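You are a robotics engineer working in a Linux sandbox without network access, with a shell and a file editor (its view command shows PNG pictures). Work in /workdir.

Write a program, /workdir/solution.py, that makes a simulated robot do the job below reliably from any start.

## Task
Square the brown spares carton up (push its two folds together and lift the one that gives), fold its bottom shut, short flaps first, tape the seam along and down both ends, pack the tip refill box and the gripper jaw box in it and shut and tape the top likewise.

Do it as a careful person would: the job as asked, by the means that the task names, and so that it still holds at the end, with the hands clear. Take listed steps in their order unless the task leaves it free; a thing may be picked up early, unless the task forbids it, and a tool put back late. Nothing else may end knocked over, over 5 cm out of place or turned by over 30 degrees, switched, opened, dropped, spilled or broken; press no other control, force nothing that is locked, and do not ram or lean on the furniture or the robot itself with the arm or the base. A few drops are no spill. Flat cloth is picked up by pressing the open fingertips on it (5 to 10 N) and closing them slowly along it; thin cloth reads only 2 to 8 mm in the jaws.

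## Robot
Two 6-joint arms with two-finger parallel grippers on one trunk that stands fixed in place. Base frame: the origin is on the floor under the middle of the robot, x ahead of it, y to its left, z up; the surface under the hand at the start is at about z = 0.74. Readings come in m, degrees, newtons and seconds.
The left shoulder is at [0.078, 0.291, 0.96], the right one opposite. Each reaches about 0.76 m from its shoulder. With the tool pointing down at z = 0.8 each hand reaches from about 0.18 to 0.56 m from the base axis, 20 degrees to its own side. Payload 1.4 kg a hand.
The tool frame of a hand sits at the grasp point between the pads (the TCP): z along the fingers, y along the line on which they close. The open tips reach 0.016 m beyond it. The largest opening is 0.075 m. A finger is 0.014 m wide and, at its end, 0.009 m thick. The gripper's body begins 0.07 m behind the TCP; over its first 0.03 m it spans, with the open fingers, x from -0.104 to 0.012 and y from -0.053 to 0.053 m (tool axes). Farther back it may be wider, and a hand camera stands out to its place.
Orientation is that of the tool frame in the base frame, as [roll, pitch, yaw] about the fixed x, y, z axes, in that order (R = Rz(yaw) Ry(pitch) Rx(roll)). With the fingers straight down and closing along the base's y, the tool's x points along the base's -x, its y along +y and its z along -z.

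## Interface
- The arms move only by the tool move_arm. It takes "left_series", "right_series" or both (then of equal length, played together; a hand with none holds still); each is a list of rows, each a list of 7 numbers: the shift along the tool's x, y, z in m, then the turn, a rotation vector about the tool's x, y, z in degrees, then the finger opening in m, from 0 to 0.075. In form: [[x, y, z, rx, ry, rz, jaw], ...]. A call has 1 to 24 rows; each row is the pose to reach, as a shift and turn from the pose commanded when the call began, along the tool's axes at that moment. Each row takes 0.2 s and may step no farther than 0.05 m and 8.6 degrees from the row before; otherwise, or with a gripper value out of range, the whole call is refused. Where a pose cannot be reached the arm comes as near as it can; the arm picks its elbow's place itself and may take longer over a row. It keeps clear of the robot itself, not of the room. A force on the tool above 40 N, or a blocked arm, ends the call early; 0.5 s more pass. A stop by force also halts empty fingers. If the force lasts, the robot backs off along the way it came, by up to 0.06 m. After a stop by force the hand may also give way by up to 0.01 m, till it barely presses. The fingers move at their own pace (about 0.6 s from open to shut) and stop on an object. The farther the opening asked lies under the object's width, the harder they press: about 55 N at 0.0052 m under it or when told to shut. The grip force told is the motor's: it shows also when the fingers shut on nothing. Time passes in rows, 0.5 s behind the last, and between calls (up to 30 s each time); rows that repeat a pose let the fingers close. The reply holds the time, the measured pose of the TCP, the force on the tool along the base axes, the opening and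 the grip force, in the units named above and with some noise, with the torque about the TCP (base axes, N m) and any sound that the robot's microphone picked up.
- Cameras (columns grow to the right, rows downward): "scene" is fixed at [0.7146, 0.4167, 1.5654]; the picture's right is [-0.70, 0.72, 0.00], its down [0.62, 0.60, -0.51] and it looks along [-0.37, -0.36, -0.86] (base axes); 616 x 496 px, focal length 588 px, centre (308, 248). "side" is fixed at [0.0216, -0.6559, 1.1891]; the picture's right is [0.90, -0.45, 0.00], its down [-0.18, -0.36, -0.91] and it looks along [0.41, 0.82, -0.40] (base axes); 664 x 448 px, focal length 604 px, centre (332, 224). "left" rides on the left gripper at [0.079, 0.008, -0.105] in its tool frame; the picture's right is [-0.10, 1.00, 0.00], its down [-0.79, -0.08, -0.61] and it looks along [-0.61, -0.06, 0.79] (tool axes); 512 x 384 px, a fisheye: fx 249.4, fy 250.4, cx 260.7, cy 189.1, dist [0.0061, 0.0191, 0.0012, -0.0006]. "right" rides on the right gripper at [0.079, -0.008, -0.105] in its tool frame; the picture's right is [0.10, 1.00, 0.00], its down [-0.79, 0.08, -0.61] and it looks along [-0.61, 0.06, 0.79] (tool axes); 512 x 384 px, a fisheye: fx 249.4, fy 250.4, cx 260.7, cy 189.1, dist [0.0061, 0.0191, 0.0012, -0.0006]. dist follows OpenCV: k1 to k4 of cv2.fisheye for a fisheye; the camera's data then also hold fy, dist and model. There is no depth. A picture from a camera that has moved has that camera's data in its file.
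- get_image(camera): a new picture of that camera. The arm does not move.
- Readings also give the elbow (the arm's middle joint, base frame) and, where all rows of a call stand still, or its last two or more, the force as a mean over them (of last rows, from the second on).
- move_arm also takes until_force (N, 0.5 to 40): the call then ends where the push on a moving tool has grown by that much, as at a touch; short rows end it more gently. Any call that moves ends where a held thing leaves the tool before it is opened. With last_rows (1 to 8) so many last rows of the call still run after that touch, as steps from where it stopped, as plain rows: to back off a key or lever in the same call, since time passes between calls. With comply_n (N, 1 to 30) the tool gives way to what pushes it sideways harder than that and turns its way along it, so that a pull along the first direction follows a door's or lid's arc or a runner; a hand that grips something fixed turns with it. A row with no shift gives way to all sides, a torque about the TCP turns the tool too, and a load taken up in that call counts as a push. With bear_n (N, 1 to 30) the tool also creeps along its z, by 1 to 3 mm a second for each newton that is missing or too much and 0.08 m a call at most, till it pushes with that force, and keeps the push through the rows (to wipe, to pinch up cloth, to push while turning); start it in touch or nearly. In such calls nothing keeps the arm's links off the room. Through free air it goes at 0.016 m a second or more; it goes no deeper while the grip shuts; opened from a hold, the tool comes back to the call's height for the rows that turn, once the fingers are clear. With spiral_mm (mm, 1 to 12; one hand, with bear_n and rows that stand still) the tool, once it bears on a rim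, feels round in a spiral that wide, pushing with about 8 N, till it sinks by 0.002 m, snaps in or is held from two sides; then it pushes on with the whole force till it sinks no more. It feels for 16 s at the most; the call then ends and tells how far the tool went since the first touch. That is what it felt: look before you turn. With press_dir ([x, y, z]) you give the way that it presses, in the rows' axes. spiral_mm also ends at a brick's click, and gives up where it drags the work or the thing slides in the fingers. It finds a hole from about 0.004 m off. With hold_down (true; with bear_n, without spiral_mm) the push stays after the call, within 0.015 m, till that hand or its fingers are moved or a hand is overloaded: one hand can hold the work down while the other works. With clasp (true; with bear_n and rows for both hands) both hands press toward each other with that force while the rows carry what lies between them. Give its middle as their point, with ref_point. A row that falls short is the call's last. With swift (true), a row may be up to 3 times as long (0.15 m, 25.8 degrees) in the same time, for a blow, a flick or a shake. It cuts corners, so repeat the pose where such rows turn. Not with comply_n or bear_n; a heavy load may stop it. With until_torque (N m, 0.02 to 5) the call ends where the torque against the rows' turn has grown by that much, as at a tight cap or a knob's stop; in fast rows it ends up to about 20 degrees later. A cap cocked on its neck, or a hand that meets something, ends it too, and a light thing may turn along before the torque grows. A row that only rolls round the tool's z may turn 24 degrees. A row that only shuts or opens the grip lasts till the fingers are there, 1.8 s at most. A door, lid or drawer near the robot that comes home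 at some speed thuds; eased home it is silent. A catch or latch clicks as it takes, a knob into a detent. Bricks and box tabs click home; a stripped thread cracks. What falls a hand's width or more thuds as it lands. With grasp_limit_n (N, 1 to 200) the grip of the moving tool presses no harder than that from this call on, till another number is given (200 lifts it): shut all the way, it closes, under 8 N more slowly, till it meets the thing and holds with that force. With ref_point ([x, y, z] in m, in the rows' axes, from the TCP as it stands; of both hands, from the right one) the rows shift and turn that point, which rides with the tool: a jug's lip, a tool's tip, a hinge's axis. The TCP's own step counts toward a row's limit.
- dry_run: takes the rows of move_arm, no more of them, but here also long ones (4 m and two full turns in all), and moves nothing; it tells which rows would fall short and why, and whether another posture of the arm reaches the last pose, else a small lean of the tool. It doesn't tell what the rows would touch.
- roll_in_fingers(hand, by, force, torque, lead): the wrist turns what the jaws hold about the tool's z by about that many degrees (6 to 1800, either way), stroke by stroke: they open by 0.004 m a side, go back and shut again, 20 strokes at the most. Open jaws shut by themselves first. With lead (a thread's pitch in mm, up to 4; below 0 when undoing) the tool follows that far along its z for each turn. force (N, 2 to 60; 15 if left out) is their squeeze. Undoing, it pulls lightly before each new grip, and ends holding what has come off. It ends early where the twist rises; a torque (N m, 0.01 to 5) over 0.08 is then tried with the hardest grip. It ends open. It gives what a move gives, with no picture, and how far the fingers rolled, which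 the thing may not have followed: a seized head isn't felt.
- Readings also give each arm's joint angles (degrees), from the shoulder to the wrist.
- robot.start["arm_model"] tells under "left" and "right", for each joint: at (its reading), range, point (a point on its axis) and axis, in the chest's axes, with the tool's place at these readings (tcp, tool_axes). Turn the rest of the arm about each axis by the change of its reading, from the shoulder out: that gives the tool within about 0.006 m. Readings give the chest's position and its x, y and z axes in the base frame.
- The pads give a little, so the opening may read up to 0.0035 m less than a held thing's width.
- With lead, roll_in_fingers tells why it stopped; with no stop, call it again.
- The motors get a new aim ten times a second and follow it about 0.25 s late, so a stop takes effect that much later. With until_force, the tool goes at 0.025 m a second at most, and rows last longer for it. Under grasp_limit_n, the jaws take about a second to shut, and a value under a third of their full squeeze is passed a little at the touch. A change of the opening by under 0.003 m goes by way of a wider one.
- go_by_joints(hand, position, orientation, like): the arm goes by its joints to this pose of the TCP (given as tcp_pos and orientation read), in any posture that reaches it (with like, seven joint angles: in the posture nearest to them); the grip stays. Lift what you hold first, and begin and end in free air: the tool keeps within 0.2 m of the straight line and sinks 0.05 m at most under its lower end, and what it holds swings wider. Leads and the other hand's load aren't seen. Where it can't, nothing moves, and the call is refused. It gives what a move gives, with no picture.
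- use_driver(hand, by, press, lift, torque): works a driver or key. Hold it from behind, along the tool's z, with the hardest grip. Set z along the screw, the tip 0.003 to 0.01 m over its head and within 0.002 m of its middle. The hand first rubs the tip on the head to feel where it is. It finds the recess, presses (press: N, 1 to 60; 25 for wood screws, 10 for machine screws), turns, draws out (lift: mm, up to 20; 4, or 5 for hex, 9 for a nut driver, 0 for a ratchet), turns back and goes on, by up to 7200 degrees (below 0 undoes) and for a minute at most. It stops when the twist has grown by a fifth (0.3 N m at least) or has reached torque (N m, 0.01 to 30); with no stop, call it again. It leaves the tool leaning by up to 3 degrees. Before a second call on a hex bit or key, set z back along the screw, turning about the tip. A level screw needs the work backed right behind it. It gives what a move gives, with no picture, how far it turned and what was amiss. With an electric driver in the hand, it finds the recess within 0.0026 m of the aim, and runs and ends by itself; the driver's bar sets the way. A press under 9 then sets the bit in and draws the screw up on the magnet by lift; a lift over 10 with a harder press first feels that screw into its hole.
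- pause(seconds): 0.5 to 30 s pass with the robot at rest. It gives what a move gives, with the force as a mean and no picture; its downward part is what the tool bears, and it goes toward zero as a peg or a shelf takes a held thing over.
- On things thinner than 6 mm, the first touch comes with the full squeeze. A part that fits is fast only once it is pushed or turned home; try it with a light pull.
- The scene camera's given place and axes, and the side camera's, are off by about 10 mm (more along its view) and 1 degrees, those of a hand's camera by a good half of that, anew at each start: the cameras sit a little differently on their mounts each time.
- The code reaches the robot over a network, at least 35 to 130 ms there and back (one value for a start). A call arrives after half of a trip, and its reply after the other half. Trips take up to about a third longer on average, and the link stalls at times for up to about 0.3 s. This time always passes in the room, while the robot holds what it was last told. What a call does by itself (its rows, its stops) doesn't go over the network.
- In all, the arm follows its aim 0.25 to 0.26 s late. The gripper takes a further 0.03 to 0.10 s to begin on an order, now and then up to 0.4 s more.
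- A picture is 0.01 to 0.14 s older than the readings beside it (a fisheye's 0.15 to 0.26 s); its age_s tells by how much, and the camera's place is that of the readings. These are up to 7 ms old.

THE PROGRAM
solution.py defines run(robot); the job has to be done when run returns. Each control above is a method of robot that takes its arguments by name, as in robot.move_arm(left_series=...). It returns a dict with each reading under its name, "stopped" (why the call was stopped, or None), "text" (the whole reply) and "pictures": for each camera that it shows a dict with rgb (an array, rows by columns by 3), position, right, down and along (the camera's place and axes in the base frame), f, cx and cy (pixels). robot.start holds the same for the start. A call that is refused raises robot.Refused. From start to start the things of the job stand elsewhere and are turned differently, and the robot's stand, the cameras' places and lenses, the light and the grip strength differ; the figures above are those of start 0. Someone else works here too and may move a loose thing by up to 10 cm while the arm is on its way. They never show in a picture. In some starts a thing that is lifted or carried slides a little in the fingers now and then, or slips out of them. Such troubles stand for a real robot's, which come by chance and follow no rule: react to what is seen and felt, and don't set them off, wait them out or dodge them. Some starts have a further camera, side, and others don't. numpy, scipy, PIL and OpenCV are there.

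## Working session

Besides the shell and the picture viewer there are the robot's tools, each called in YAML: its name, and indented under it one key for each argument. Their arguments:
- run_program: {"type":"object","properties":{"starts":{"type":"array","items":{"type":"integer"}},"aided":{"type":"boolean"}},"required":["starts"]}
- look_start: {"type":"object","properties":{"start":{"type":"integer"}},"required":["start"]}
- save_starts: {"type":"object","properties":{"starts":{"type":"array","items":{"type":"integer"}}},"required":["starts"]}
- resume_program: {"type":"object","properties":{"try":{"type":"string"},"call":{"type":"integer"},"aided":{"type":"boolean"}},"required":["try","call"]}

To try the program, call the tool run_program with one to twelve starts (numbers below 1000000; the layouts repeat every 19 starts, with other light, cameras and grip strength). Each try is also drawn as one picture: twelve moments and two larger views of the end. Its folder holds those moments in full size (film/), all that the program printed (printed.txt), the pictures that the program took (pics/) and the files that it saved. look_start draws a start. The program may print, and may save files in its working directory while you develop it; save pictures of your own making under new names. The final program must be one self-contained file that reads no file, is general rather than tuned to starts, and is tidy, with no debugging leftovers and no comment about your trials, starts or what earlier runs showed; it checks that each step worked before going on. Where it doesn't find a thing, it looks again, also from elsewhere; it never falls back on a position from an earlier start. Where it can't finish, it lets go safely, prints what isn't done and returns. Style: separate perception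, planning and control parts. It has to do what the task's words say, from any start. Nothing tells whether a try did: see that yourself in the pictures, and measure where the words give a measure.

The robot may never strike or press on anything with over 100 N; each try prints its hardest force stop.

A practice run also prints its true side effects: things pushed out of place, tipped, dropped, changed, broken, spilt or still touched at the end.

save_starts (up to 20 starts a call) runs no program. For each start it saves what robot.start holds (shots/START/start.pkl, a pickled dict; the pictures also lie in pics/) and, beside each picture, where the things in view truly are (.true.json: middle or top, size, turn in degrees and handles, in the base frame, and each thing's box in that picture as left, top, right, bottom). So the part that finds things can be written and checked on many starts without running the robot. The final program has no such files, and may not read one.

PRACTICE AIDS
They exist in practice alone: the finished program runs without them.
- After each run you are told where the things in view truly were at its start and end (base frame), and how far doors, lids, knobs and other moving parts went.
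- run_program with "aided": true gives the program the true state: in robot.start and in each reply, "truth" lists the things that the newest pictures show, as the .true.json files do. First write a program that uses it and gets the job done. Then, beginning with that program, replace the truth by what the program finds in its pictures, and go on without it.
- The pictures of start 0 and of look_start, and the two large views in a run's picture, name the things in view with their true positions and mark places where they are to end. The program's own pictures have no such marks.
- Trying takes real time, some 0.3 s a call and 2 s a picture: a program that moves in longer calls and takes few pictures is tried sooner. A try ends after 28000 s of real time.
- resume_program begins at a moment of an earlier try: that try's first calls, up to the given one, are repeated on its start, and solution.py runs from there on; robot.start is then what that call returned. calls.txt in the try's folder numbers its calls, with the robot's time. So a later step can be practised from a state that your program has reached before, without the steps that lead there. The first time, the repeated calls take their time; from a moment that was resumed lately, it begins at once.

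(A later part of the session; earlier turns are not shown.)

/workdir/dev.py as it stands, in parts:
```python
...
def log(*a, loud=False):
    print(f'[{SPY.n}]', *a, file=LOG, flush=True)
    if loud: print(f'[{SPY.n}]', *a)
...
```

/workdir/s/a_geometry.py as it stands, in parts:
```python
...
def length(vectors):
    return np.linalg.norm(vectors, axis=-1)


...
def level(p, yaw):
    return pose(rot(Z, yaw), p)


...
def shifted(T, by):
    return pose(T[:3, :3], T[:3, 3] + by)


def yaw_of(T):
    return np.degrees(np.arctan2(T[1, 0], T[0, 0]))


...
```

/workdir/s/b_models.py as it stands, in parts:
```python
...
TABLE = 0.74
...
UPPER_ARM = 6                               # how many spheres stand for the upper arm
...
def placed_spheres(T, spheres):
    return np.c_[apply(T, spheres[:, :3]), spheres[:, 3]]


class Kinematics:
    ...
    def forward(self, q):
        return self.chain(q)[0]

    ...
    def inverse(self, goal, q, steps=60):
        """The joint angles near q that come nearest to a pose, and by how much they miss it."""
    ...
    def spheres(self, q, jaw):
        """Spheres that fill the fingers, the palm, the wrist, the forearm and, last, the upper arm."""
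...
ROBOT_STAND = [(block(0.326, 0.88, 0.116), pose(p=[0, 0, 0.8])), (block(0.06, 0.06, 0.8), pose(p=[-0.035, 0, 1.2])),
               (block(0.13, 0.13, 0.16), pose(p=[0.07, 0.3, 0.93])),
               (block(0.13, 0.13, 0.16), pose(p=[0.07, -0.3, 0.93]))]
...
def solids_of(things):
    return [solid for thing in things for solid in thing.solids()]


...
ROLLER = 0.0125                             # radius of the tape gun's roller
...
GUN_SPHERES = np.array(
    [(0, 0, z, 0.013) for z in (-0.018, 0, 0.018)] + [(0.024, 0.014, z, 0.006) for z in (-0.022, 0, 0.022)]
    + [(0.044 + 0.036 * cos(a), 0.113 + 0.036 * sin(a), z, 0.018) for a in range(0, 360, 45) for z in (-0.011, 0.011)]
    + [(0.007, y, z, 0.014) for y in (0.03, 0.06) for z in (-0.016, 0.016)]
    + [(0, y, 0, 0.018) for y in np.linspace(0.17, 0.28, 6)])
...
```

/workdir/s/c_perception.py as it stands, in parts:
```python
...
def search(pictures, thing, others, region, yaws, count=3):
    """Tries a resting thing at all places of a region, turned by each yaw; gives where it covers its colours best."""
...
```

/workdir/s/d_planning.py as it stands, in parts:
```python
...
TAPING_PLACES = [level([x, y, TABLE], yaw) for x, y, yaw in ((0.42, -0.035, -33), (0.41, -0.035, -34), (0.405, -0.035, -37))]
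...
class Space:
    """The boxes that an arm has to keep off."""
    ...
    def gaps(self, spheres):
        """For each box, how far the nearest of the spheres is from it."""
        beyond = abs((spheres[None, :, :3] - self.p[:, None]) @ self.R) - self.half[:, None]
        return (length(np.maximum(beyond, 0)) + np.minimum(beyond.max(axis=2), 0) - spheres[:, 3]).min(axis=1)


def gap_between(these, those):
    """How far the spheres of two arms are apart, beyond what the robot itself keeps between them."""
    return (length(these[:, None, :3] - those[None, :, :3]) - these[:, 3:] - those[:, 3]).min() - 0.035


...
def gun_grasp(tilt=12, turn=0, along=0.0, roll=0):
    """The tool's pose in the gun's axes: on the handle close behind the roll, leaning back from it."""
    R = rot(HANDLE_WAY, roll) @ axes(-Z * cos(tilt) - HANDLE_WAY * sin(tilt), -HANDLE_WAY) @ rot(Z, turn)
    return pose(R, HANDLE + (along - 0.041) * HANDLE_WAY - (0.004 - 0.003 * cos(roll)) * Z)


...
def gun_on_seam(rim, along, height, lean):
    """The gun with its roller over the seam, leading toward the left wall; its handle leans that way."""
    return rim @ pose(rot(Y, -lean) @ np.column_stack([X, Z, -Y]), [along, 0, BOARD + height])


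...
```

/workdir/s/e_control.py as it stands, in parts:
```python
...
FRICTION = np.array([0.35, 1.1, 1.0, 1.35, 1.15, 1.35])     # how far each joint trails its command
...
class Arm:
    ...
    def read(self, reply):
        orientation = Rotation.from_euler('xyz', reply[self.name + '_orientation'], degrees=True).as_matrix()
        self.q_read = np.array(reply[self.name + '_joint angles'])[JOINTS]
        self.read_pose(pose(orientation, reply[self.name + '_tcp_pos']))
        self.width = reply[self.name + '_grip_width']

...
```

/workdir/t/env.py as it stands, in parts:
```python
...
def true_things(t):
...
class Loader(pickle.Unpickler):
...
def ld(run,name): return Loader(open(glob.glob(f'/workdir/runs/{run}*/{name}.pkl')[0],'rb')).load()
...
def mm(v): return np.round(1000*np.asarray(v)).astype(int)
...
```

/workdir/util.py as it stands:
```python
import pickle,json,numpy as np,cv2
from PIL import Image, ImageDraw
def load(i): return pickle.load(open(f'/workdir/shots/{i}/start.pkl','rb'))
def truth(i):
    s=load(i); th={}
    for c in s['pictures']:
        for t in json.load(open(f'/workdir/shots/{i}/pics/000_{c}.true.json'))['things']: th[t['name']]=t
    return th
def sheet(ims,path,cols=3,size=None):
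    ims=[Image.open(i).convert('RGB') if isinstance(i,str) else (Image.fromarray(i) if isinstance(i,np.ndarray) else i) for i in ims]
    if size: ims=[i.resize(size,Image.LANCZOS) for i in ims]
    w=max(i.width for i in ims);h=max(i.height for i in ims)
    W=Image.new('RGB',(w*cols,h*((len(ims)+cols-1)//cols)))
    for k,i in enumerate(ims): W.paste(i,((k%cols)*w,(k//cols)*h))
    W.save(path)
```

```bash
cd /workdir; ls runs/073_start25* | grep -v look | tr '\n' ' ' | cut -c1-1500; echo; grep -n "^ *64[4-7]\|^ *65[01]" runs/073_start25*/calls.txt | cut -c1-700; grep "^\[64[4-6]\]" runs/073_start25*/log.txt | cut -c1-600; grep -h "out of reach" runs/07[0-3]*/log.txt | cut -c1-330 | head -30
```

```text
calib.pkl calls.txt film film.png log.txt moves.pkl pics printed.txt solution.py state0000.pkl state0003.pkl state0008.pkl state0059.pkl state0069.pkl state0092.pkl state0112.pkl state0131.pkl state0166.pkl state0189.pkl state0209.pkl state0232.pkl state0254.pkl state0273.pkl state0331.pkl state0337.pkl state0356.pkl state0375.pkl state0400.pkl state0426.pkl state0444.pkl state0475.pkl state0495.pkl state0525.pkl state0544.pkl state0566.pkl state0589.pkl state0607.pkl 

644:644 1217.6 s move_arm
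645:645 1219.9 s move_arm
646:646 1220.7 s go_by_joints
647:647 1222.4 s pause
650:650 1226.2 s move_arm
651:651 1227.0 s go_by_joints
[644]   tape:646<close_end:509 l e[ 2  4 -8] w0 F[ 0  2 16] 
[646] INTERRUPTED tape:647<close_end:509 a pose was out of reach
[646]   tape:647<close_end:509 r e[1 0 0] w22 F[ 0  0 -4] 
[646] INTERRUPTED tape:647<close_end:509 a pose was out of reach
[651] INTERRUPTED back_off:250 a pose was out of reach
[655] INTERRUPTED back_off:250 a pose was out of reach
[659] INTERRUPTED back_off:250 a pose was out of reach
[663] INTERRUPTED back_off:250 a pose was out of reach
[667] INTERRUPTED back_off:250 a pose was out of reach
[671] INTERRUPTED back_off:250 a pose was out of reach
[675] INTERRUPTED back_off:250 a pose was out of reach
[679] INTERRUPTED back_off:250<let_go:788 a pose was out of reach
```

```bash
cd /workdir; export OMP_NUM_THREADS=1; cat > t/q25.py <<'E'
exec(open('t/env.py').read())
M=ld('073_start25','moves')
for m in M:
    if 640<=m['n']<=651: print(m['n'],m['h'],m['w'],m['q'],m['aim'],m['rows'])
r=[m for m in M if m['n']==646 and m['h']=='right'][0]; l=[m for m in M if m['n']==644 and m['h']=='left'][0]
print(K['right'].low,K['right'].high)
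T=K['right'].forward(r['q']); print(T)
s=K['right'].spheres(r['q'],0.022); sl=K['left'].spheres(l['q'],0)
print('stand',Space([]).gaps(s[:-UPPER_ARM])*1000, 'arms',1000*gap_between(s,sl)+35)
d=(length(s[:,None,:3]-sl[None,:,:3])-s[:,3:]-sl[:,3]); i,j=np.unravel_index(d.argmin(),d.shape); print(i,j,len(s),s[i]*1000,sl[j]*1000)
for k in range(4):
    sp=Space([]); g=[sp.gaps(s[i:i+1])[k] for i in range(len(s)-UPPER_ARM)]; print(k,np.argmin(g),1000*min(g),1000*s[np.argmin(g)])
# all last-wall moves in recent runs
for run in sorted(glob.glob('runs/0[67]*')):
    try: M=Loader(open(run+'/moves.pkl','rb')).load()
    except Exception as e: continue
    L=None
    for m in M:
        if m['h']=='left': L=m
        if m['h']=='right' and m['w'].startswith('tape:') and m['load'] and L is not None and L['wrench'][2]<-14 and L['w'].startswith('tape') and abs(m['wrench'][:2]).max()>3 and K['right'].forward(m['q'])[1,3]>0.05:
            s=K['right'].spheres(m['q'],0.022); sl=K['left'].spheres(L['q'],0)
            print(run[5:],m['n'],m['q'],'stand',Space([]).gaps(s[:-UPPER_ARM])[:4]*1000,'arms',round(1000*gap_between(s,sl)+35)); L=None
E
python3 t/q25.py
```

```text
640 left tape:643<close_end:509 [14.6 36.3 87.8 51.9 58.5 81.8] [14.6 36.1 88.1 51.1 58.3 82.6] 20
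642 right tape:644<close_end:509 [ 85.7  11.2 133.9 -45.  133.2 -46.2] [ 85.5  10.9 133.4 -44.7 133.8 -47.9] 42
643 left tape:645<close_end:509 [22.1 37.3 92.6 40.9 59.4 92. ] [22.3 37.3 92.6 40.9 59.3 91.4] 5
644 left tape:646<close_end:509 [22.1 37.8 92.8 40.6 60.9 92.2] [22.3 37.3 92.6 40.9 59.3 91.4] 4
646 right tape:647<close_end:509 [ 91.2  15.5 127.9 -42.1 138.6 -43. ] [ 91.3  15.5 127.9 -42.1 138.6 -43. ] 16
648 left back_off:247 [22.  37.8 92.7 40.3 59.9 92.3] [22.3 37.3 92.6 40.9 59.3 91.4] 4
648 right back_off:247 [ 91.2  15.5 127.9 -42.1 138.6 -42.9] [ 91.3  15.5 127.9 -42.1 138.6 -43. ] 4
649 left back_off:250 [20.  33.2 86.4 52.8 60.1 88.2] [20.2 32.4 87.1 52.6 58.9 89. ] 4
651 right back_off:250 [ 91.4  15.4 127.9 -41.5 138.6 -42.8] [ 91.4  15.4 127.9 -41.7 138.7 -42.9] 3
[-148.  -88.    2.  -88.    2. -118.] [173. 118. 175.  88. 178. 118.]
[[ 0.5 -0.5  0.7  0.2]
 [-0.6  0.4  0.7  0.1]
 [-0.6 -0.8 -0.1  1. ]
 [ 0.   0.   0.   1. ]]
stand [ 74.5  14.9  60.5 137.7 192.5] arms 57.70104505811357
10 76 79 [ 108.9  164.7 1037.2    5. ] [ 138.6  268.  1043.5   45. ]
0 59 74.4737461660708 [152.9  13.8 953.5  21. ]
1 64 14.882017925005265 [  43.9  -15.6 1053.6   34. ]
2 30 60.4651524260853 [  83.1  164.  1018.5   11. ]
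3 69 137.7434862459871 [  56.3 -127.  1146.1   36. ]
061_start2 797 [ 86.5  14.1 139.5 -53.3 130.9 -49.3] stand [ 57.1  39.6  97.5 111.5] arms 60
062_start5 296 [ 84.3  -4.9 136.4 -32.8 122.2 -48.2] stand [136.   55.1 135.3 121.7] arms 25
062_start5 366 [ 86.7  -3.1 138.3 -34.7 127.7 -49.4] stand [123.4  42.2 129.1 116.3] arms 44
062_start5 439 [ 84.1  -6.8 138.1 -32.5 121.4 -47.7] stand [134.7  55.3 142.7 117.1] arms 33
062_start5 512 [ 86.4  -3.4 138.9 -35.7 127.1 -49.8] stand [123.2  43.3 130.9 114.3] arms 43
062_start5 587 [ 85.5  -4.1 140.8 -38.3 124.3 -50.6] stand [121.4  48.  135.1 108.6] arms 43
062_start5 662 [ 84.4  -6.2 136.9 -31.  122.2 -46.7] stand [134.7  53.7 140.1 120.7] arms 29
062_start5 1036 [ 86.1  13.  142.  -54.8 128.3 -49.6] stand [ 55.3  44.2 106.5 105. ] arms 71
062_start8 326 [ 86.    3.7 132.1 -36.  130.3 -49.7] stand [123.5  41.1 101.9 130.2] arms 10
062_start8 399 [ 86.    1.6 134.2 -37.  126.9 -50.1] stand [124.8  43.5 110.3 125.4] arms 25
064_start3 391 [ 85.9   2.2 133.3 -36.5 129.4 -49.4] stand [124.7  42.8 108.4 127.4] arms 85
064_start5 409 [ 84.9   1.3 136.  -39.2 124.6 -50.5] stand [120.9  49.3 113.3 120.7] arms 98
064_start5 719 [ 86.1  14.3 139.  -53.3 129.1 -49.3] stand [ 57.9  40.8  95.1 112.6] arms 93
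064_start6 320 [ 88.1   3.9 131.1 -36.7 130.4 -49. ] stand [124.3  31.3 100.4 132.6] arms 83
064_start6 682 [ 89.3  16.2 136.4 -52.8 134.5 -48.5] stand [ 54.4  25.   83.9 119.9] arms 84
064_start8 360 [ 85.4   0.4 134.  -35.5 127.  -49.6] stand [129.4  46.5 114.9 126.1] arms 92
064_start8 712 [ 86.8  14.7 133.4 -45.3 134.2 -47. ] stand [ 67.1  36.2  79.5 126.9] arms 75
065_start0 346 [ 86.2   2.  134.7 -38.4 128.  -50.9] stand [123.2  42.8 109.7 123.9] arms 92
065_start0 680 [ 86.5  14.  140.9 -55.4 130.3 -50.6] stand [ 56.7  41.1 102.  107.9] arms 98
065_start10 361 [ 85.7  -0.2 135.9 -37.3 125.4 -50.8] stand [126.4  47.2 117.8 121.4] arms 99
065_start10 694 [ 86.6  14.6 138.1 -52.9 129.9 -49.1] stand [ 58.7  38.1  91.4 115.1] arms 89
065_start11 477 [ 85.   -0.8 137.  -38.3 126.  -50.9] stand [126.3  51.4 121.7 118.9] arms 101
065_start11 830 [ 87.3  13.3 139.7 -53.1 132.2 -49.7] stand [ 59.8  36.8  98.8 111.1] arms 94
065_start12 339 [ 84.2   1.2 135.5 -39.3 123.4 -50.4] stand [124.4  51.7 113.7 122. ] arms 96
065_start12 666 [ 86.4  11.3 144.  -56.3 128.7 -48.9] stand [ 54.9  43.9 114.1 100.1] arms 109
065_start4 358 [ 88.3   7.7 128.1 -36.4 133.3 -49.1] stand [119.5  28.9  84.3 138.8] arms 70
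065_start4 713 [ 87.3  17.6 134.2 -51.2 134.1 -48.9] stand [ 56.9  33.6  76.9 125.5] arms 75
065_start7 373 [ 85.9   2.5 133.7 -38.1 128.2 -50.3] stand [124.1  43.  107.4 126.4] arms 87
065_start7 696 [ 82.8  10.5 137.1 -57.5 149.  -60.2] stand [107.5  54.8 116.6 116.6] arms 90
065_start9 393 [ 87.4   0.9 134.2 -35.4 130.  -47.7] stand [121.2  38.4 112.7 125.5] arms 95
065_start9 826 [ 89.2  10.7 142.8 -50.8 132.  -47.9] stand [ 54.1  29.  112.4 103.3] arms 110
067_start20 332 [ 85.7   0.5 135.6 -37.  128.5 -49.2] stand [121.8  46.4 115.9 122. ] arms 94
067_start20 654 [ 87.   13.1 141.  -54.5 129.7 -49.6] stand [ 56.9  39.5 102.3 107.8] arms 98
067_start32 326 [ 88.1  -0.9 134.9 -32.4 132.2 -47.7] stand [124.6  34.9 119.  124.5] arms 100
067_start32 651 [ 87.1  13.6 139.  -52.6 131.7 -48.7] stand [ 58.6  36.9  96.  112.7] arms 91
067_start33 346 [ 85.9  -0.3 136.2 -37.4 126.7 -50.3] stand [124.4  46.8 118.3 120.8] arms 99
067_start34 300 [ 86.6   1.3 135.2 -38.6 128.8 -50.1] stand [122.4  42.  112.8 122.9] arms 92
067_start34 639 [ 85.9  14.3 138.6 -52.6 129.9 -49.4] stand [ 59.7  41.3  94.4 113.7] arms 90
067_start35 371 [ 84.7   5.  132.  -40.2 126.7 -50.6] stand [123.3  46.   98.5 129.9] arms 78
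067_start36 343 [ 86.5  -1.4 137.5 -38.4 125.8 -50.8] stand [125.   43.9 123.3 118. ] arms 104
067_start36 664 [ 86.4  10.8 143.  -54.6 127.7 -49.8] stand [ 60.8  44.2 111.3 102.5] arms 105
067_start37 355 [ 89.8   7.9 125.9 -33.  137.2 -47.2] stand [123.3  21.9  83.3 142.8] arms 65
067_start37 700 [ 90.4  13.8 136.2 -47.4 137.5 -45.5] stand [ 58.4  20.6  88.5 119.8] arms 86
073_start19 416 [ 86.3   2.6 133.8 -38.9 128.4 -51.3] stand [125.7  41.1 107.2 126.2] arms 89
073_start19 743 [ 86.8  13.8 139.1 -52.2 132.2 -49.7] stand [ 59.9  38.1  97.1 112.5] arms 93
073_start22 356 [ 86.    1.8 134.3 -36.8 128.8 -49.8] stand [122.7  43.3 109.9 125.1] arms 91
073_start22 742 [ 86.1  13.7 140.  -54.7 128.7 -49.6] stand [ 58.9  42.   98.5 110. ] arms 94
073_start23 352 [ 89.5   3.2 131.8 -35.6 130.9 -49.5] stand [124.4  26.5 102.  131.2] arms 88
073_start23 702 [ 88.1  14.7 138.7 -52.9 132.8 -48.7] stand [ 54.3  32.1  93.9 113.7] arms 92
073_start24 391 [ 84.7  -2.1 140.  -40.8 124.1 -51.6] stand [121.8  52.4 129.2 110.5] arms 109
073_start24 739 [ 86.2  11.7 143.8 -56.9 127.3 -50.2] stand [ 57.3  45.4 112.8 100.5] arms 108
073_start25 311 [ 87.5   1.9 133.8 -37.3 131.3 -48.9] stand [122.4  36.8 109.9 126.4] arms 89
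073_start26 334 [ 89.2   1.3 128.1 -21.8 138.1 -44. ] stand [135.3  26.9 108.1 140.9] arms 87
073_start26 664 [ 86.7  12.9 140.4 -53.  129.6 -49.4] stand [ 59.1  40.3 101.1 109.2] arms 97
073_start27 327 [ 84.8   1.8 135.  -38.7 126.8 -50.2] stand [123.1  48.6 111.4 123.2] arms 92
073_start28 367 [ 85.4  -0.3 136.2 -37.6 126.2 -49.9] stand [124.7  48.6 118.8 120.9] arms 98
073_start28 688 [ 86.4  11.5 142.3 -53.7 129.6 -50. ] stand [ 60.3  43.9 109.2 104.4] arms 103
```

```bash
cd /workdir; export OMP_NUM_THREADS=1; cat > t/q26.py <<'E'
exec(open('t/env.py').read())
def pole(place,lean=47,rimz=0.052):
    rim=shifted(place,(0.105+0.0*rimz)*Z); out=[]; q=np.array([86,13,139,-52,130,-49.])
    for al,h in ((-0.09,ROLLER),(-0.108,ROLLER),(-0.13,0.01),(-0.13,-0.014),(-0.1214,-0.042)):
        q,m=K['right'].inverse(gun_on_seam(rim,al,h,lean)@gun_grasp(),q)
        out.append(Space([]).gaps(K['right'].spheres(q,0.022)[:-UPPER_ARM])[:3].min())
    return 1000*min(out)
for y in (-0.06,-0.035,-0.01):
    print('y',y)
    for x in (0.395,0.405,0.41,0.42):
        print(x,[round(pole(level([x,y,TABLE],yaw))) for yaw in (-27,-30,-33,-36,-39)])
print('lean45',[round(pole(level([.405,-.035,TABLE],yaw),45)) for yaw in (-27,-30,-33,-36,-39)])
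def gap(place,lf,lean=-8):
    spheres = placed_spheres(gun_on_seam(shifted(place, 0.105 * Z), 0.135, -0.05, lean), GUN_SPHERES)
    return 1000*Space(solids_of([lf])).gaps(spheres)[:-len(ROBOT_STAND) - 1].min()
for i in range(19):
    lf=true_things(truth(i)).get('leaflet')
    if lf is None: print(i,'none'); continue
    print(i,mm(lf.T[:2,3]),round(yaw_of(lf.T)),[round(gap(p,lf)) for p in TAPING_PLACES],'|',[round(gap(level([x,y,TABLE],yaw),lf)) for x,y,yaw in ((.405,-.035,-33),(.405,-.035,-30),(.40,-.035,-30),(.395,-.035,-30),(.405,-.06,-33),(.405,-.01,-33))], round(gap(TAPING_PLACES[1],lf,-4)))
E
python3 t/q26.py; grep -h "confirm:82<tape" runs/0{64,65,67,73}*/log.txt | awk '{print $7,$8,$9,$10,$11,$12,$13}' | sed 's/up1.0.*//' | tr '\n' ';' | cut -c1-3000
```

```text
y -0.06
0.395 [6, 1, 2, 4, 8]
0.405 [17, 10, 12, 14, 18]
0.41 [21, 15, 17, 19, 22]
0.42 [30, 25, 27, 29, 29]
y -0.035
0.395 [-1, 0, 2, 4, 9]
0.405 [9, 10, 12, 14, 17]
0.41 [14, 15, 17, 18, 20]
0.42 [24, 25, 27, 25, 28]
y -0.01
0.395 [-1, 0, 2, 5, 8]
0.405 [9, 10, 11, 13, 16]
0.41 [14, 15, 15, 17, 20]
0.42 [24, 24, 22, 25, 29]
lean45 [15, 16, 17, 18, 20]
0 [697  65] -77 [82, 92, 104] | [94, 88, 92, 96, 99, 89] 98
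1 none
2 none
3 none
4 none
5 none
6 none
7 [669 179] -80 [87, 96, 105] | [98, 92, 95, 99, 111, 86] 96
8 none
9 none
10 none
11 none
12 none
13 [676 -84] -97 [18, 28, 37] | [31, 27, 32, 36, 28, 34] 35
14 [713 104] -91 [63, 74, 85] | [75, 67, 71, 75, 84, 68] 79
15 none
16 none
17 [665  21] -91 [13, 23, 33] | [26, 21, 26, 30, 25, 26] 30
18 none
s2.2 1s [424 -28 862] y-32 ;s2.3 1s [422 -38 795] y-34 ;s2.2 1s [432 -27 862] y-31 ;s2.3 1s [427 -26 795] y-33 ;s2.5 1s [433 -31 862] y-31 ;s2.5 1s [420 -37 795] y-34 ;s3.2 1s [439 -14 862] y-30 ;s2.8 1s [424 -39 795] y-33 ;s3.3 1s [413 -21 862] y-35 ;s3.3 1s [416 -33 795] y-37 ;s2.4 1s [428 -29 862] y-34 ;s2.9 1s [426 -30 795] y-34 ;s2.2 1s [423 -26 862] y-32 ;s2.3 0s [421 -34 795] y-33 ;[430 -36 862] y-33 ;[424 -35 795] y-34 ;[423 -35 862] y-31 ;[421 -35 795] y-35 ;[428 -29 862] y-32 ;[424 -36 862] y-33 ;[427 -33 795] y-34 ;[434 -23 862] y-34 ;[426 -27 862] y-30 ;[428 -39 795] y-32 ;[405 -29 862] y-37 ;[406 -39 795] y-36 ;[425 -22 862] y-32 ;[421 -36 795] y-35 ;[430 -30 862] y-33 ;[428 -34 795] y-34 ;[411 -18 862] y-32 ;[418 -36 795] y-35 ;[431 -36 862] y-31 ;[425 -36 795] y-32 ;[421 -35 862] y-34 ;[407 -32 795] y-39 ;[432 -32 862] y-33 ;[424 -35 795] y-33 ;[436 -26 862] y-33 ;[433 -29 862] y-31 ;[428 -39 795] y-33 ;
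```

```bash
cd /workdir; export OMP_NUM_THREADS=1; for r in runs/0{64,65,67,73}*; do python3 - "$r" <<'E'
import sys,re
L=[l for l in open(sys.argv[1]+'/log.txt') if re.match(r'\[\d+\]\s+tape:',l)]
out=[]
for i,l in enumerate(L):
    if 'snap' in l:
        ln=re.search(r'tape:(\d+)',l).group(1); k=0
        while re.search(r'tape:(\d+)',L[i-k-1]).group(1)==ln: k+=1
        out.append(f'{ln}#{k}')
print(sys.argv[1][5:],*out,end=' | ')
E
done; echo; cat > t/q27.py <<'E'
exec(open('t/env.py').read())
for run in sorted(glob.glob('runs/06[457]*')+glob.glob('runs/073*')):
    try: M=Loader(open(run+'/moves.pkl','rb')).load()
    except Exception as e: continue
    c=[l for l in open(run+'/log.txt') if 'calib ' in l]
    if not c: continue
    off=np.array(re.findall(r'\[([^\]]*)\]',c[-1])[2].split(),float)
    best=None
    for m in M:
        if m['h']=='right' and m['w'].startswith('tape:') and m['load']:
            g=[1000*Space([]).gaps(K['right'].spheres(q,0.022)[:-UPPER_ARM])[1] for q in (m['q'],m['q']-off,m['q']-off+FRICTION*m['ways'])]
            if best is None or g[1]<best[1]: best=g+[m['n']]
    print(run[5:],off,np.round(best or 0))
E
python3 t/q27.py; grep "grasp " runs/073*/log.txt | grep tape | cut -c6-120
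```

```text
064_start3 592#1 | 064_start5 592#1 592#1 | 064_start6 592#1 592#1 | 064_start8 592#1 592#1 | 065_start0 601#1 601#1 | 065_start1 | 065_start10 601#1 601#1 | 065_start11 601#1 601#1 | 065_start12 601#1 601#1 | 065_start4 601#1 601#1 | 065_start7 601#1 | 065_start9 601#1 601#1 | 067_start20 604#1 604#1 | 067_start21 | 067_start32 604#1 604#1 | 067_start33 604#1 | 067_start34 604#1 604#1 | 067_start35 604#1 | 067_start36 604#1 604#1 | 067_start37 604#1 604#1 | 073_start19 652#1 652#1 | 073_start22 652#1 652#1 | 073_start23 652#1 652#1 | 073_start24 652#1 652#1 | 073_start25 652#1 | 073_start26 652#1 652#1 | 073_start27 652#1 | 073_start28 652#1 652#1 | 
064_start3 [-1.4  0.7  0.2  3.8  0.1 -1.8] [ 43.  37.  39. 392.]
064_start5 [-0.6  0.1  1.   1.4  0.2 -0.7] [ 40.  37.  39. 720.]
064_start6 [-1.1  0.4 -0.4 -0.9  1.4 -2.1] [ 25.  20.  22. 683.]
064_start8 [-2.3  0.2  0.9  0.5 -2.5 -1.4] [ 36.  25.  27. 713.]
065_start0 [-1.1 -0.1  0.7 -0.5 -0.9  0.6] [ 41.  36.  38. 681.]
065_start1 [-0.7  0.8 -0.5  2.   2.4 -0.1] 0
065_start10 [-0.2 -0.3  0.8 -0.2 -0.7  0.6] [ 38.  36.  38. 695.]
065_start11 [ 0.1  0.3 -0.5 -1.4 -1.  -0.1] [ 37.  38.  41. 830.]
065_start12 [ 1.1  0.4 -0.1 -0.4  1.9 -2. ] [ 43.  49.  51. 667.]
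065_start4 [-1.   0.3  0.7  0.8  0.  -2.5] [ 29.  24.  25. 359.]
065_start7 [-1.3  0.8  0.1  2.  -2.1 -0.4] [ 43.  38.  39. 374.]
065_start9 [-0.1 -0.5  1.1 -2.  -0.4 -1. ] [ 28.  27.  29. 827.]
067_start20 [-0.9  0.8 -0.5  2.   2.4  0.5] [ 39.  36.  38. 655.]
067_start21 [-1.  -0.   1.2  3.3  0.7  2.5] 0
067_start32 [ 0.1  0.5 -0.6 -1.3 -0.4 -0.8] [ 34.  34.  36. 327.]
067_start33 [-1.3 -0.2  0.9  1.4  0.3 -0.3] [ 46.  40.  42. 347.]
067_start34 [-1.1  1.  -0.3  3.2  0.5 -0.6] [ 41.  37.  39. 640.]
067_start35 [-0.1  0.1 -0.2 -2.4 -1.1 -3.8] [ 46.  45.  47. 372.]
067_start36 [ 0.2  0.3 -0.4 -1.5 -1.5 -0.6] [ 43.  44.  46. 344.]
067_start37 [-0.2  0.9 -0.9 -1.  -1.8 -0.7] [ 20.  19.  22. 701.]
073_start19 [-0.9 -0.   0.4 -0.3 -1.1  0.5] [ 38.  34.  36. 744.]
073_start22 [-1.4  0.9 -0.   3.8 -0.  -2.4] [ 42.  36.  39. 743.]
073_start23 [-1.2  0.1  0.5  0.9 -0.2 -2.6] [ 26.  21.  23. 353.]
073_start24 [-1.   0.2  1.3  1.1  0.  -1.2] [ 45.  40.  42. 740.]
073_start25 [-0.9  0.5 -0.5 -1.1  1.3 -2.3] [ 15.  10.  10. 646.]
073_start26 [-1.7  0.6  0.3  2.  -2.3 -0.9] [ 27.  18.  20. 335.]
073_start27 [-2.1  0.1  0.6  0.9 -2.6 -0.9] [ 48.  39.  41. 328.]
073_start28 [-0.3 -0.4  0.9 -1.7 -0.2 -1.4] [ 43.  41.  44. 689.]
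073_start19/log.txt:[393] L37 measure_grasp:173<tape:624 grasp 23/26 [ 0.3 -0.3  0.9 -0.2  2.1 -0.3]
073_start19/log.txt:[721] L71 measure_grasp:173<tape:624 grasp 12/27 [0. 0. 0. 0. 0. 0.]
073_start22/log.txt:[333] L33 measure_grasp:173<tape:624 grasp 24/26 [-1.3 -0.5  0.5  0.   0.8 -0.2]
073_start22/log.txt:[719] L73 measure_grasp:173<tape:624 grasp 16/25 [ 2.9 -0.5 -1.   0.4  1.9 -0.2]
073_start23/log.txt:[329] L31 measure_grasp:173<tape:624 grasp 20/24 [ 2.3 -0.7  0.4  0.5  1.3 -0.2]
073_start23/log.txt:[679] L67 measure_grasp:173<tape:624 grasp 10/24 [0. 0. 0. 0. 0. 0.]
073_start24/log.txt:[367] L33 measure_grasp:173<tape:624 grasp 20/27 [-2.9 -0.3  1.1 -0.1  2.9  0.1]
073_start24/log.txt:[716] L70 measure_grasp:173<tape:624 grasp 15/26 [-0.2 -0.1 -0.9  0.2  2.1 -0.4]
073_start25/log.txt:[287] L27 measure_grasp:173<tape:624 grasp 27/29 [-2.1 -0.9  3.7 -0.1  1.  -0.5]
073_start25/log.txt:[622] L61 measure_grasp:173<tape:624 grasp 25/28 [ 1.9 -1.1  0.7  0.1  0.1 -0.6]
073_start26/log.txt:[311] L29 measure_grasp:173<tape:624 grasp 27/27 [-1.  -0.6 15.6 -0.2 -7.7 -0.4]
073_start26/log.txt:[641] L63 measure_grasp:173<tape:624 grasp 23/26 [ 3.1 -0.6 -2.8  0.2  0.7 -0.5]
073_start27/log.txt:[304] L29 measure_grasp:173<tape:624 grasp 25/27 [-1.5 -0.5  2.3 -0.1  1.5 -0.2]
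073_start28/log.txt:[343] L33 measure_grasp:173<tape:624 grasp 23/26 [ 0.9 -1.  -0.1  0.   1.2 -0.4]
073_start28/log.txt:[665] L67 measure_grasp:173<tape:624 grasp 11/28 [0. 0. 0. 0. 0. 0.]
```

```bash
cd /workdir; grep -h "INTERRUPTED" runs/0{62,64,65,67,73}*/log.txt /dev/null -H | grep -v "back_off" | sed 's/runs\///; s/\/log.txt//' | cut -c1-150
```

```text
062_start3:[93] INTERRUPTED pick:139<shift:186 the grasp of the gripper jaw box failed
062_start3:[135] INTERRUPTED pick:136<shift:186 stopped in row 2 (right hand): the force on the tool passed its limit at 45 N (the readings are from a
062_start3:[153] INTERRUPTED pick:136<shift:186 stopped in row 1 (right hand): the arm was blocked (hand on something outside); the commanded pose is 
062_start3:[171] INTERRUPTED pick:136<shift:186 stopped in row 3 (right hand): the arm was blocked (hand on something outside); the commanded pose is 
062_start3:[178] INTERRUPTED view:51<find:61 a pose was out of reach
062_start3:[199] INTERRUPTED pick:136<shift:186 a pose was out of reach
062_start5:[332] INTERRUPTED check_tape:602<close_end:464 the tape did not take everywhere
062_start5:[406] INTERRUPTED check_tape:602<close_end:464 the tape did not take everywhere
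062_start5:[478] INTERRUPTED check_tape:602<close_end:464 the tape did not take everywhere
062_start5:[552] INTERRUPTED check_tape:602<close_end:464 the tape did not take everywhere
062_start5:[626] INTERRUPTED check_tape:602<close_end:464 the tape did not take everywhere
062_start5:[833] INTERRUPTED pack:656 stopped in row 1 (left hand): the held thing left the tool; the commanded pose is now the measured one
062_start5:[845] INTERRUPTED pack:648 a pose was out of reach
062_start5:[1071] INTERRUPTED check_tape:602<close_end:464 the tape did not take everywhere
062_start6:[272] INTERRUPTED roll:383<stand:374 a pose was out of reach
062_start6:[298] INTERRUPTED roll:383<stand:374 a pose was out of reach
062_start6:[324] INTERRUPTED roll:383<stand:374 a pose was out of reach
062_start6:[416] INTERRUPTED roll:385<stand:374 a pose was out of reach
062_start6:[442] INTERRUPTED roll:383<stand:374 a pose was out of reach
062_start6:[462] INTERRUPTED approach:254<roll:380 a pose was out of reach
062_start8:[71] INTERRUPTED confirm:77<pick:133 the tip refill box has moved
062_start8:[363] INTERRUPTED check_tape:602<close_end:464 the tape did not take everywhere
062_start8:[438] INTERRUPTED check_tape:602<close_end:464 the tape did not take everywhere
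062_start8:[450] INTERRUPTED tape:546<close_end:461 stopped in row 15 (right hand): the held thing left the tool; the commanded pose is now the measur
062_start8:[463] INTERRUPTED pick:132<tape:545 a pose was out of reach
062_start8:[474] INTERRUPTED pick:136<tape:545 a pose was out of reach
062_start8:[491] INTERRUPTED pick:136<tape:545 a pose was out of reach
064_start3:[253] INTERRUPTED fold_short_flaps:506<fold_flaps:477 a short flap sprang back
064_start3:[536] INTERRUPTED confirm:80<pack:677 the carton has moved
064_start3:[548] INTERRUPTED confirm:80<pack:677 the carton has moved
064_start3:[559] INTERRUPTED confirm:80<pack:677 the carton has moved
064_start3:[571] INTERRUPTED confirm:80<pack:677 the carton has moved
064_start3:[583] INTERRUPTED confirm:80<pack:677 the carton has moved
064_start3:[594] INTERRUPTED confirm:80<pack:677 the carton has moved
064_start5:[161] INTERRUPTED square_up:288 the carton did not open
064_start5:[209] INTERRUPTED square_up:288 the carton did not open
064_start6:[462] INTERRUPTED confirm:80<pack:677 the carton has moved
064_start6:[548] INTERRUPTED fold_short_flaps:506<fold_flaps:477 a short flap sprang back
064_start6:[568] INTERRUPTED fold_short_flaps:506<fold_flaps:477 a short flap sprang back
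064_start8:[98] INTERRUPTED go:134<put:172 stopped in row 2 (right hand): the held thing left the tool; the commanded pose is now the measured one
064_start8:[115] INTERRUPTED go:134<put:172 stopped in row 3 (right hand): the held thing left the tool; the commanded pose is now the measured one
065_start1:[141] INTERRUPTED push_folds:355<square_up:295 the fingers missed the folds
065_start1:[164] INTERRUPTED push_folds:355<square_up:295 the fingers missed the folds
065_start1:[186] INTERRUPTED push_folds:355<square_up:295 the fingers missed the folds
065_start1:[210] INTERRUPTED push_folds:355<square_up:295 the fingers missed the folds
065_start1:[232] INTERRUPTED push_folds:355<square_up:295 the fingers missed the folds
065_start1:[265] INTERRUPTED push_folds:371<square_up:295 the folds did not give
065_start11:[190] INTERRUPTED push_folds:355<square_up:295 the fingers missed the folds
065_start11:[232] INTERRUPTED square_up:297 the carton did not open
065_start11:[271] INTERRUPTED push_folds:371<square_up:295 the folds did not give
065_start11:[661] INTERRUPTED pick:153<take_box:669 the fingers met the gripper jaw box
065_start4:[480] INTERRUPTED splay:648<open_wide:653 a short flap sprang back
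065_start7:[84] INTERRUPTED confirm:88<pick:149 the gripper jaw box has moved
065_start7:[89] INTERRUPTED view:58<find:68 a pose was out of reach
065_start7:[93] INTERRUPTED view:58<find:68 a pose was out of reach
065_start7:[97] INTERRUPTED view:58<find:68 a pose was out of reach
065_start7:[101] INTERRUPTED view:58<find:68 a pose was out of reach
065_start7:[253] INTERRUPTED fold_short_flaps:515<fold_flaps:486 a short flap sprang back
065_start7:[706] INTERRUPTED go:142<put:180 stopped in row 24 (right hand): the held thing left the tool; the commanded pose is now the measured one
065_start9:[174] INTERRUPTED square_up:297 the carton did not open
065_start9:[533] INTERRUPTED go:142<pack:684 stopped in row 1 (left hand): the held thing left the tool; the commanded pose is now the measured one
065_start9:[726] INTERRUPTED go:142<tape:571 stopped in row 7 (right hand): the held thing left the tool; the commanded pose is now the measured one
065_start9:[739] INTERRUPTED pick:153<take_gun:565 the fingers met the tape gun
065_start9:[758] INTERRUPTED go:142<tape:571 stopped in row 8 (right hand): the held thing left the tool; the commanded pose is now the measured one
065_start9:[770] INTERRUPTED pick:153<take_gun:565 the fingers met the tape gun
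065_start9:[782] INTERRUPTED pick:153<take_gun:565 the fingers met the tape gun
065_start9:[861] INTERRUPTED check_tape:630<close_end:481 the tape did not take everywhere
067_start32:[98] INTERRUPTED confirm:88<pick:149 the gripper jaw box has moved
067_start33:[487] INTERRUPTED go:142<pack:689 stopped in row 8 (left hand): the held thing left the tool; the commanded pose is now the measured one
067_start33:[717] INTERRUPTED go:142<tape:574 stopped in row 22 (right hand): the held thing left the tool; the commanded pose is now the measured one
067_start35:[94] INTERRUPTED pick:160<shift:205 stopped in row 3 (left hand): the held thing left the tool; the commanded pose is now the measured one
067_start35:[380] INTERRUPTED go:142<put:180 stopped in row 24 (right hand): the held thing left the tool; the commanded pose is now the measured one
073_start19:[86] INTERRUPTED go:145<put:187 stopped in row 3 (left hand): the held thing left the tool; the commanded pose is now the measured one
073_start19:[129] INTERRUPTED pick:167<shift:228 stopped in row 3 (right hand): the held thing left the tool; the commanded pose is now the measured o
073_start19:[372] INTERRUPTED go:145<tape:622 stopped in row 7 (right hand): the held thing left the tool; the commanded pose is now the measured one
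073_start22:[496] INTERRUPTED go:145<pack:740 stopped in row 24 (left hand): the held thing left the tool; the commanded pose is now the measured one
073_start22:[685] INTERRUPTED go:145<tape:622 stopped in row 1 (right hand): the held thing left the tool; the commanded pose is now the measured one
073_start22:[699] INTERRUPTED confirm:88<grip:152 the tape gun has moved
073_start25:[646] INTERRUPTED tape:647<close_end:509 a pose was out of reach
```

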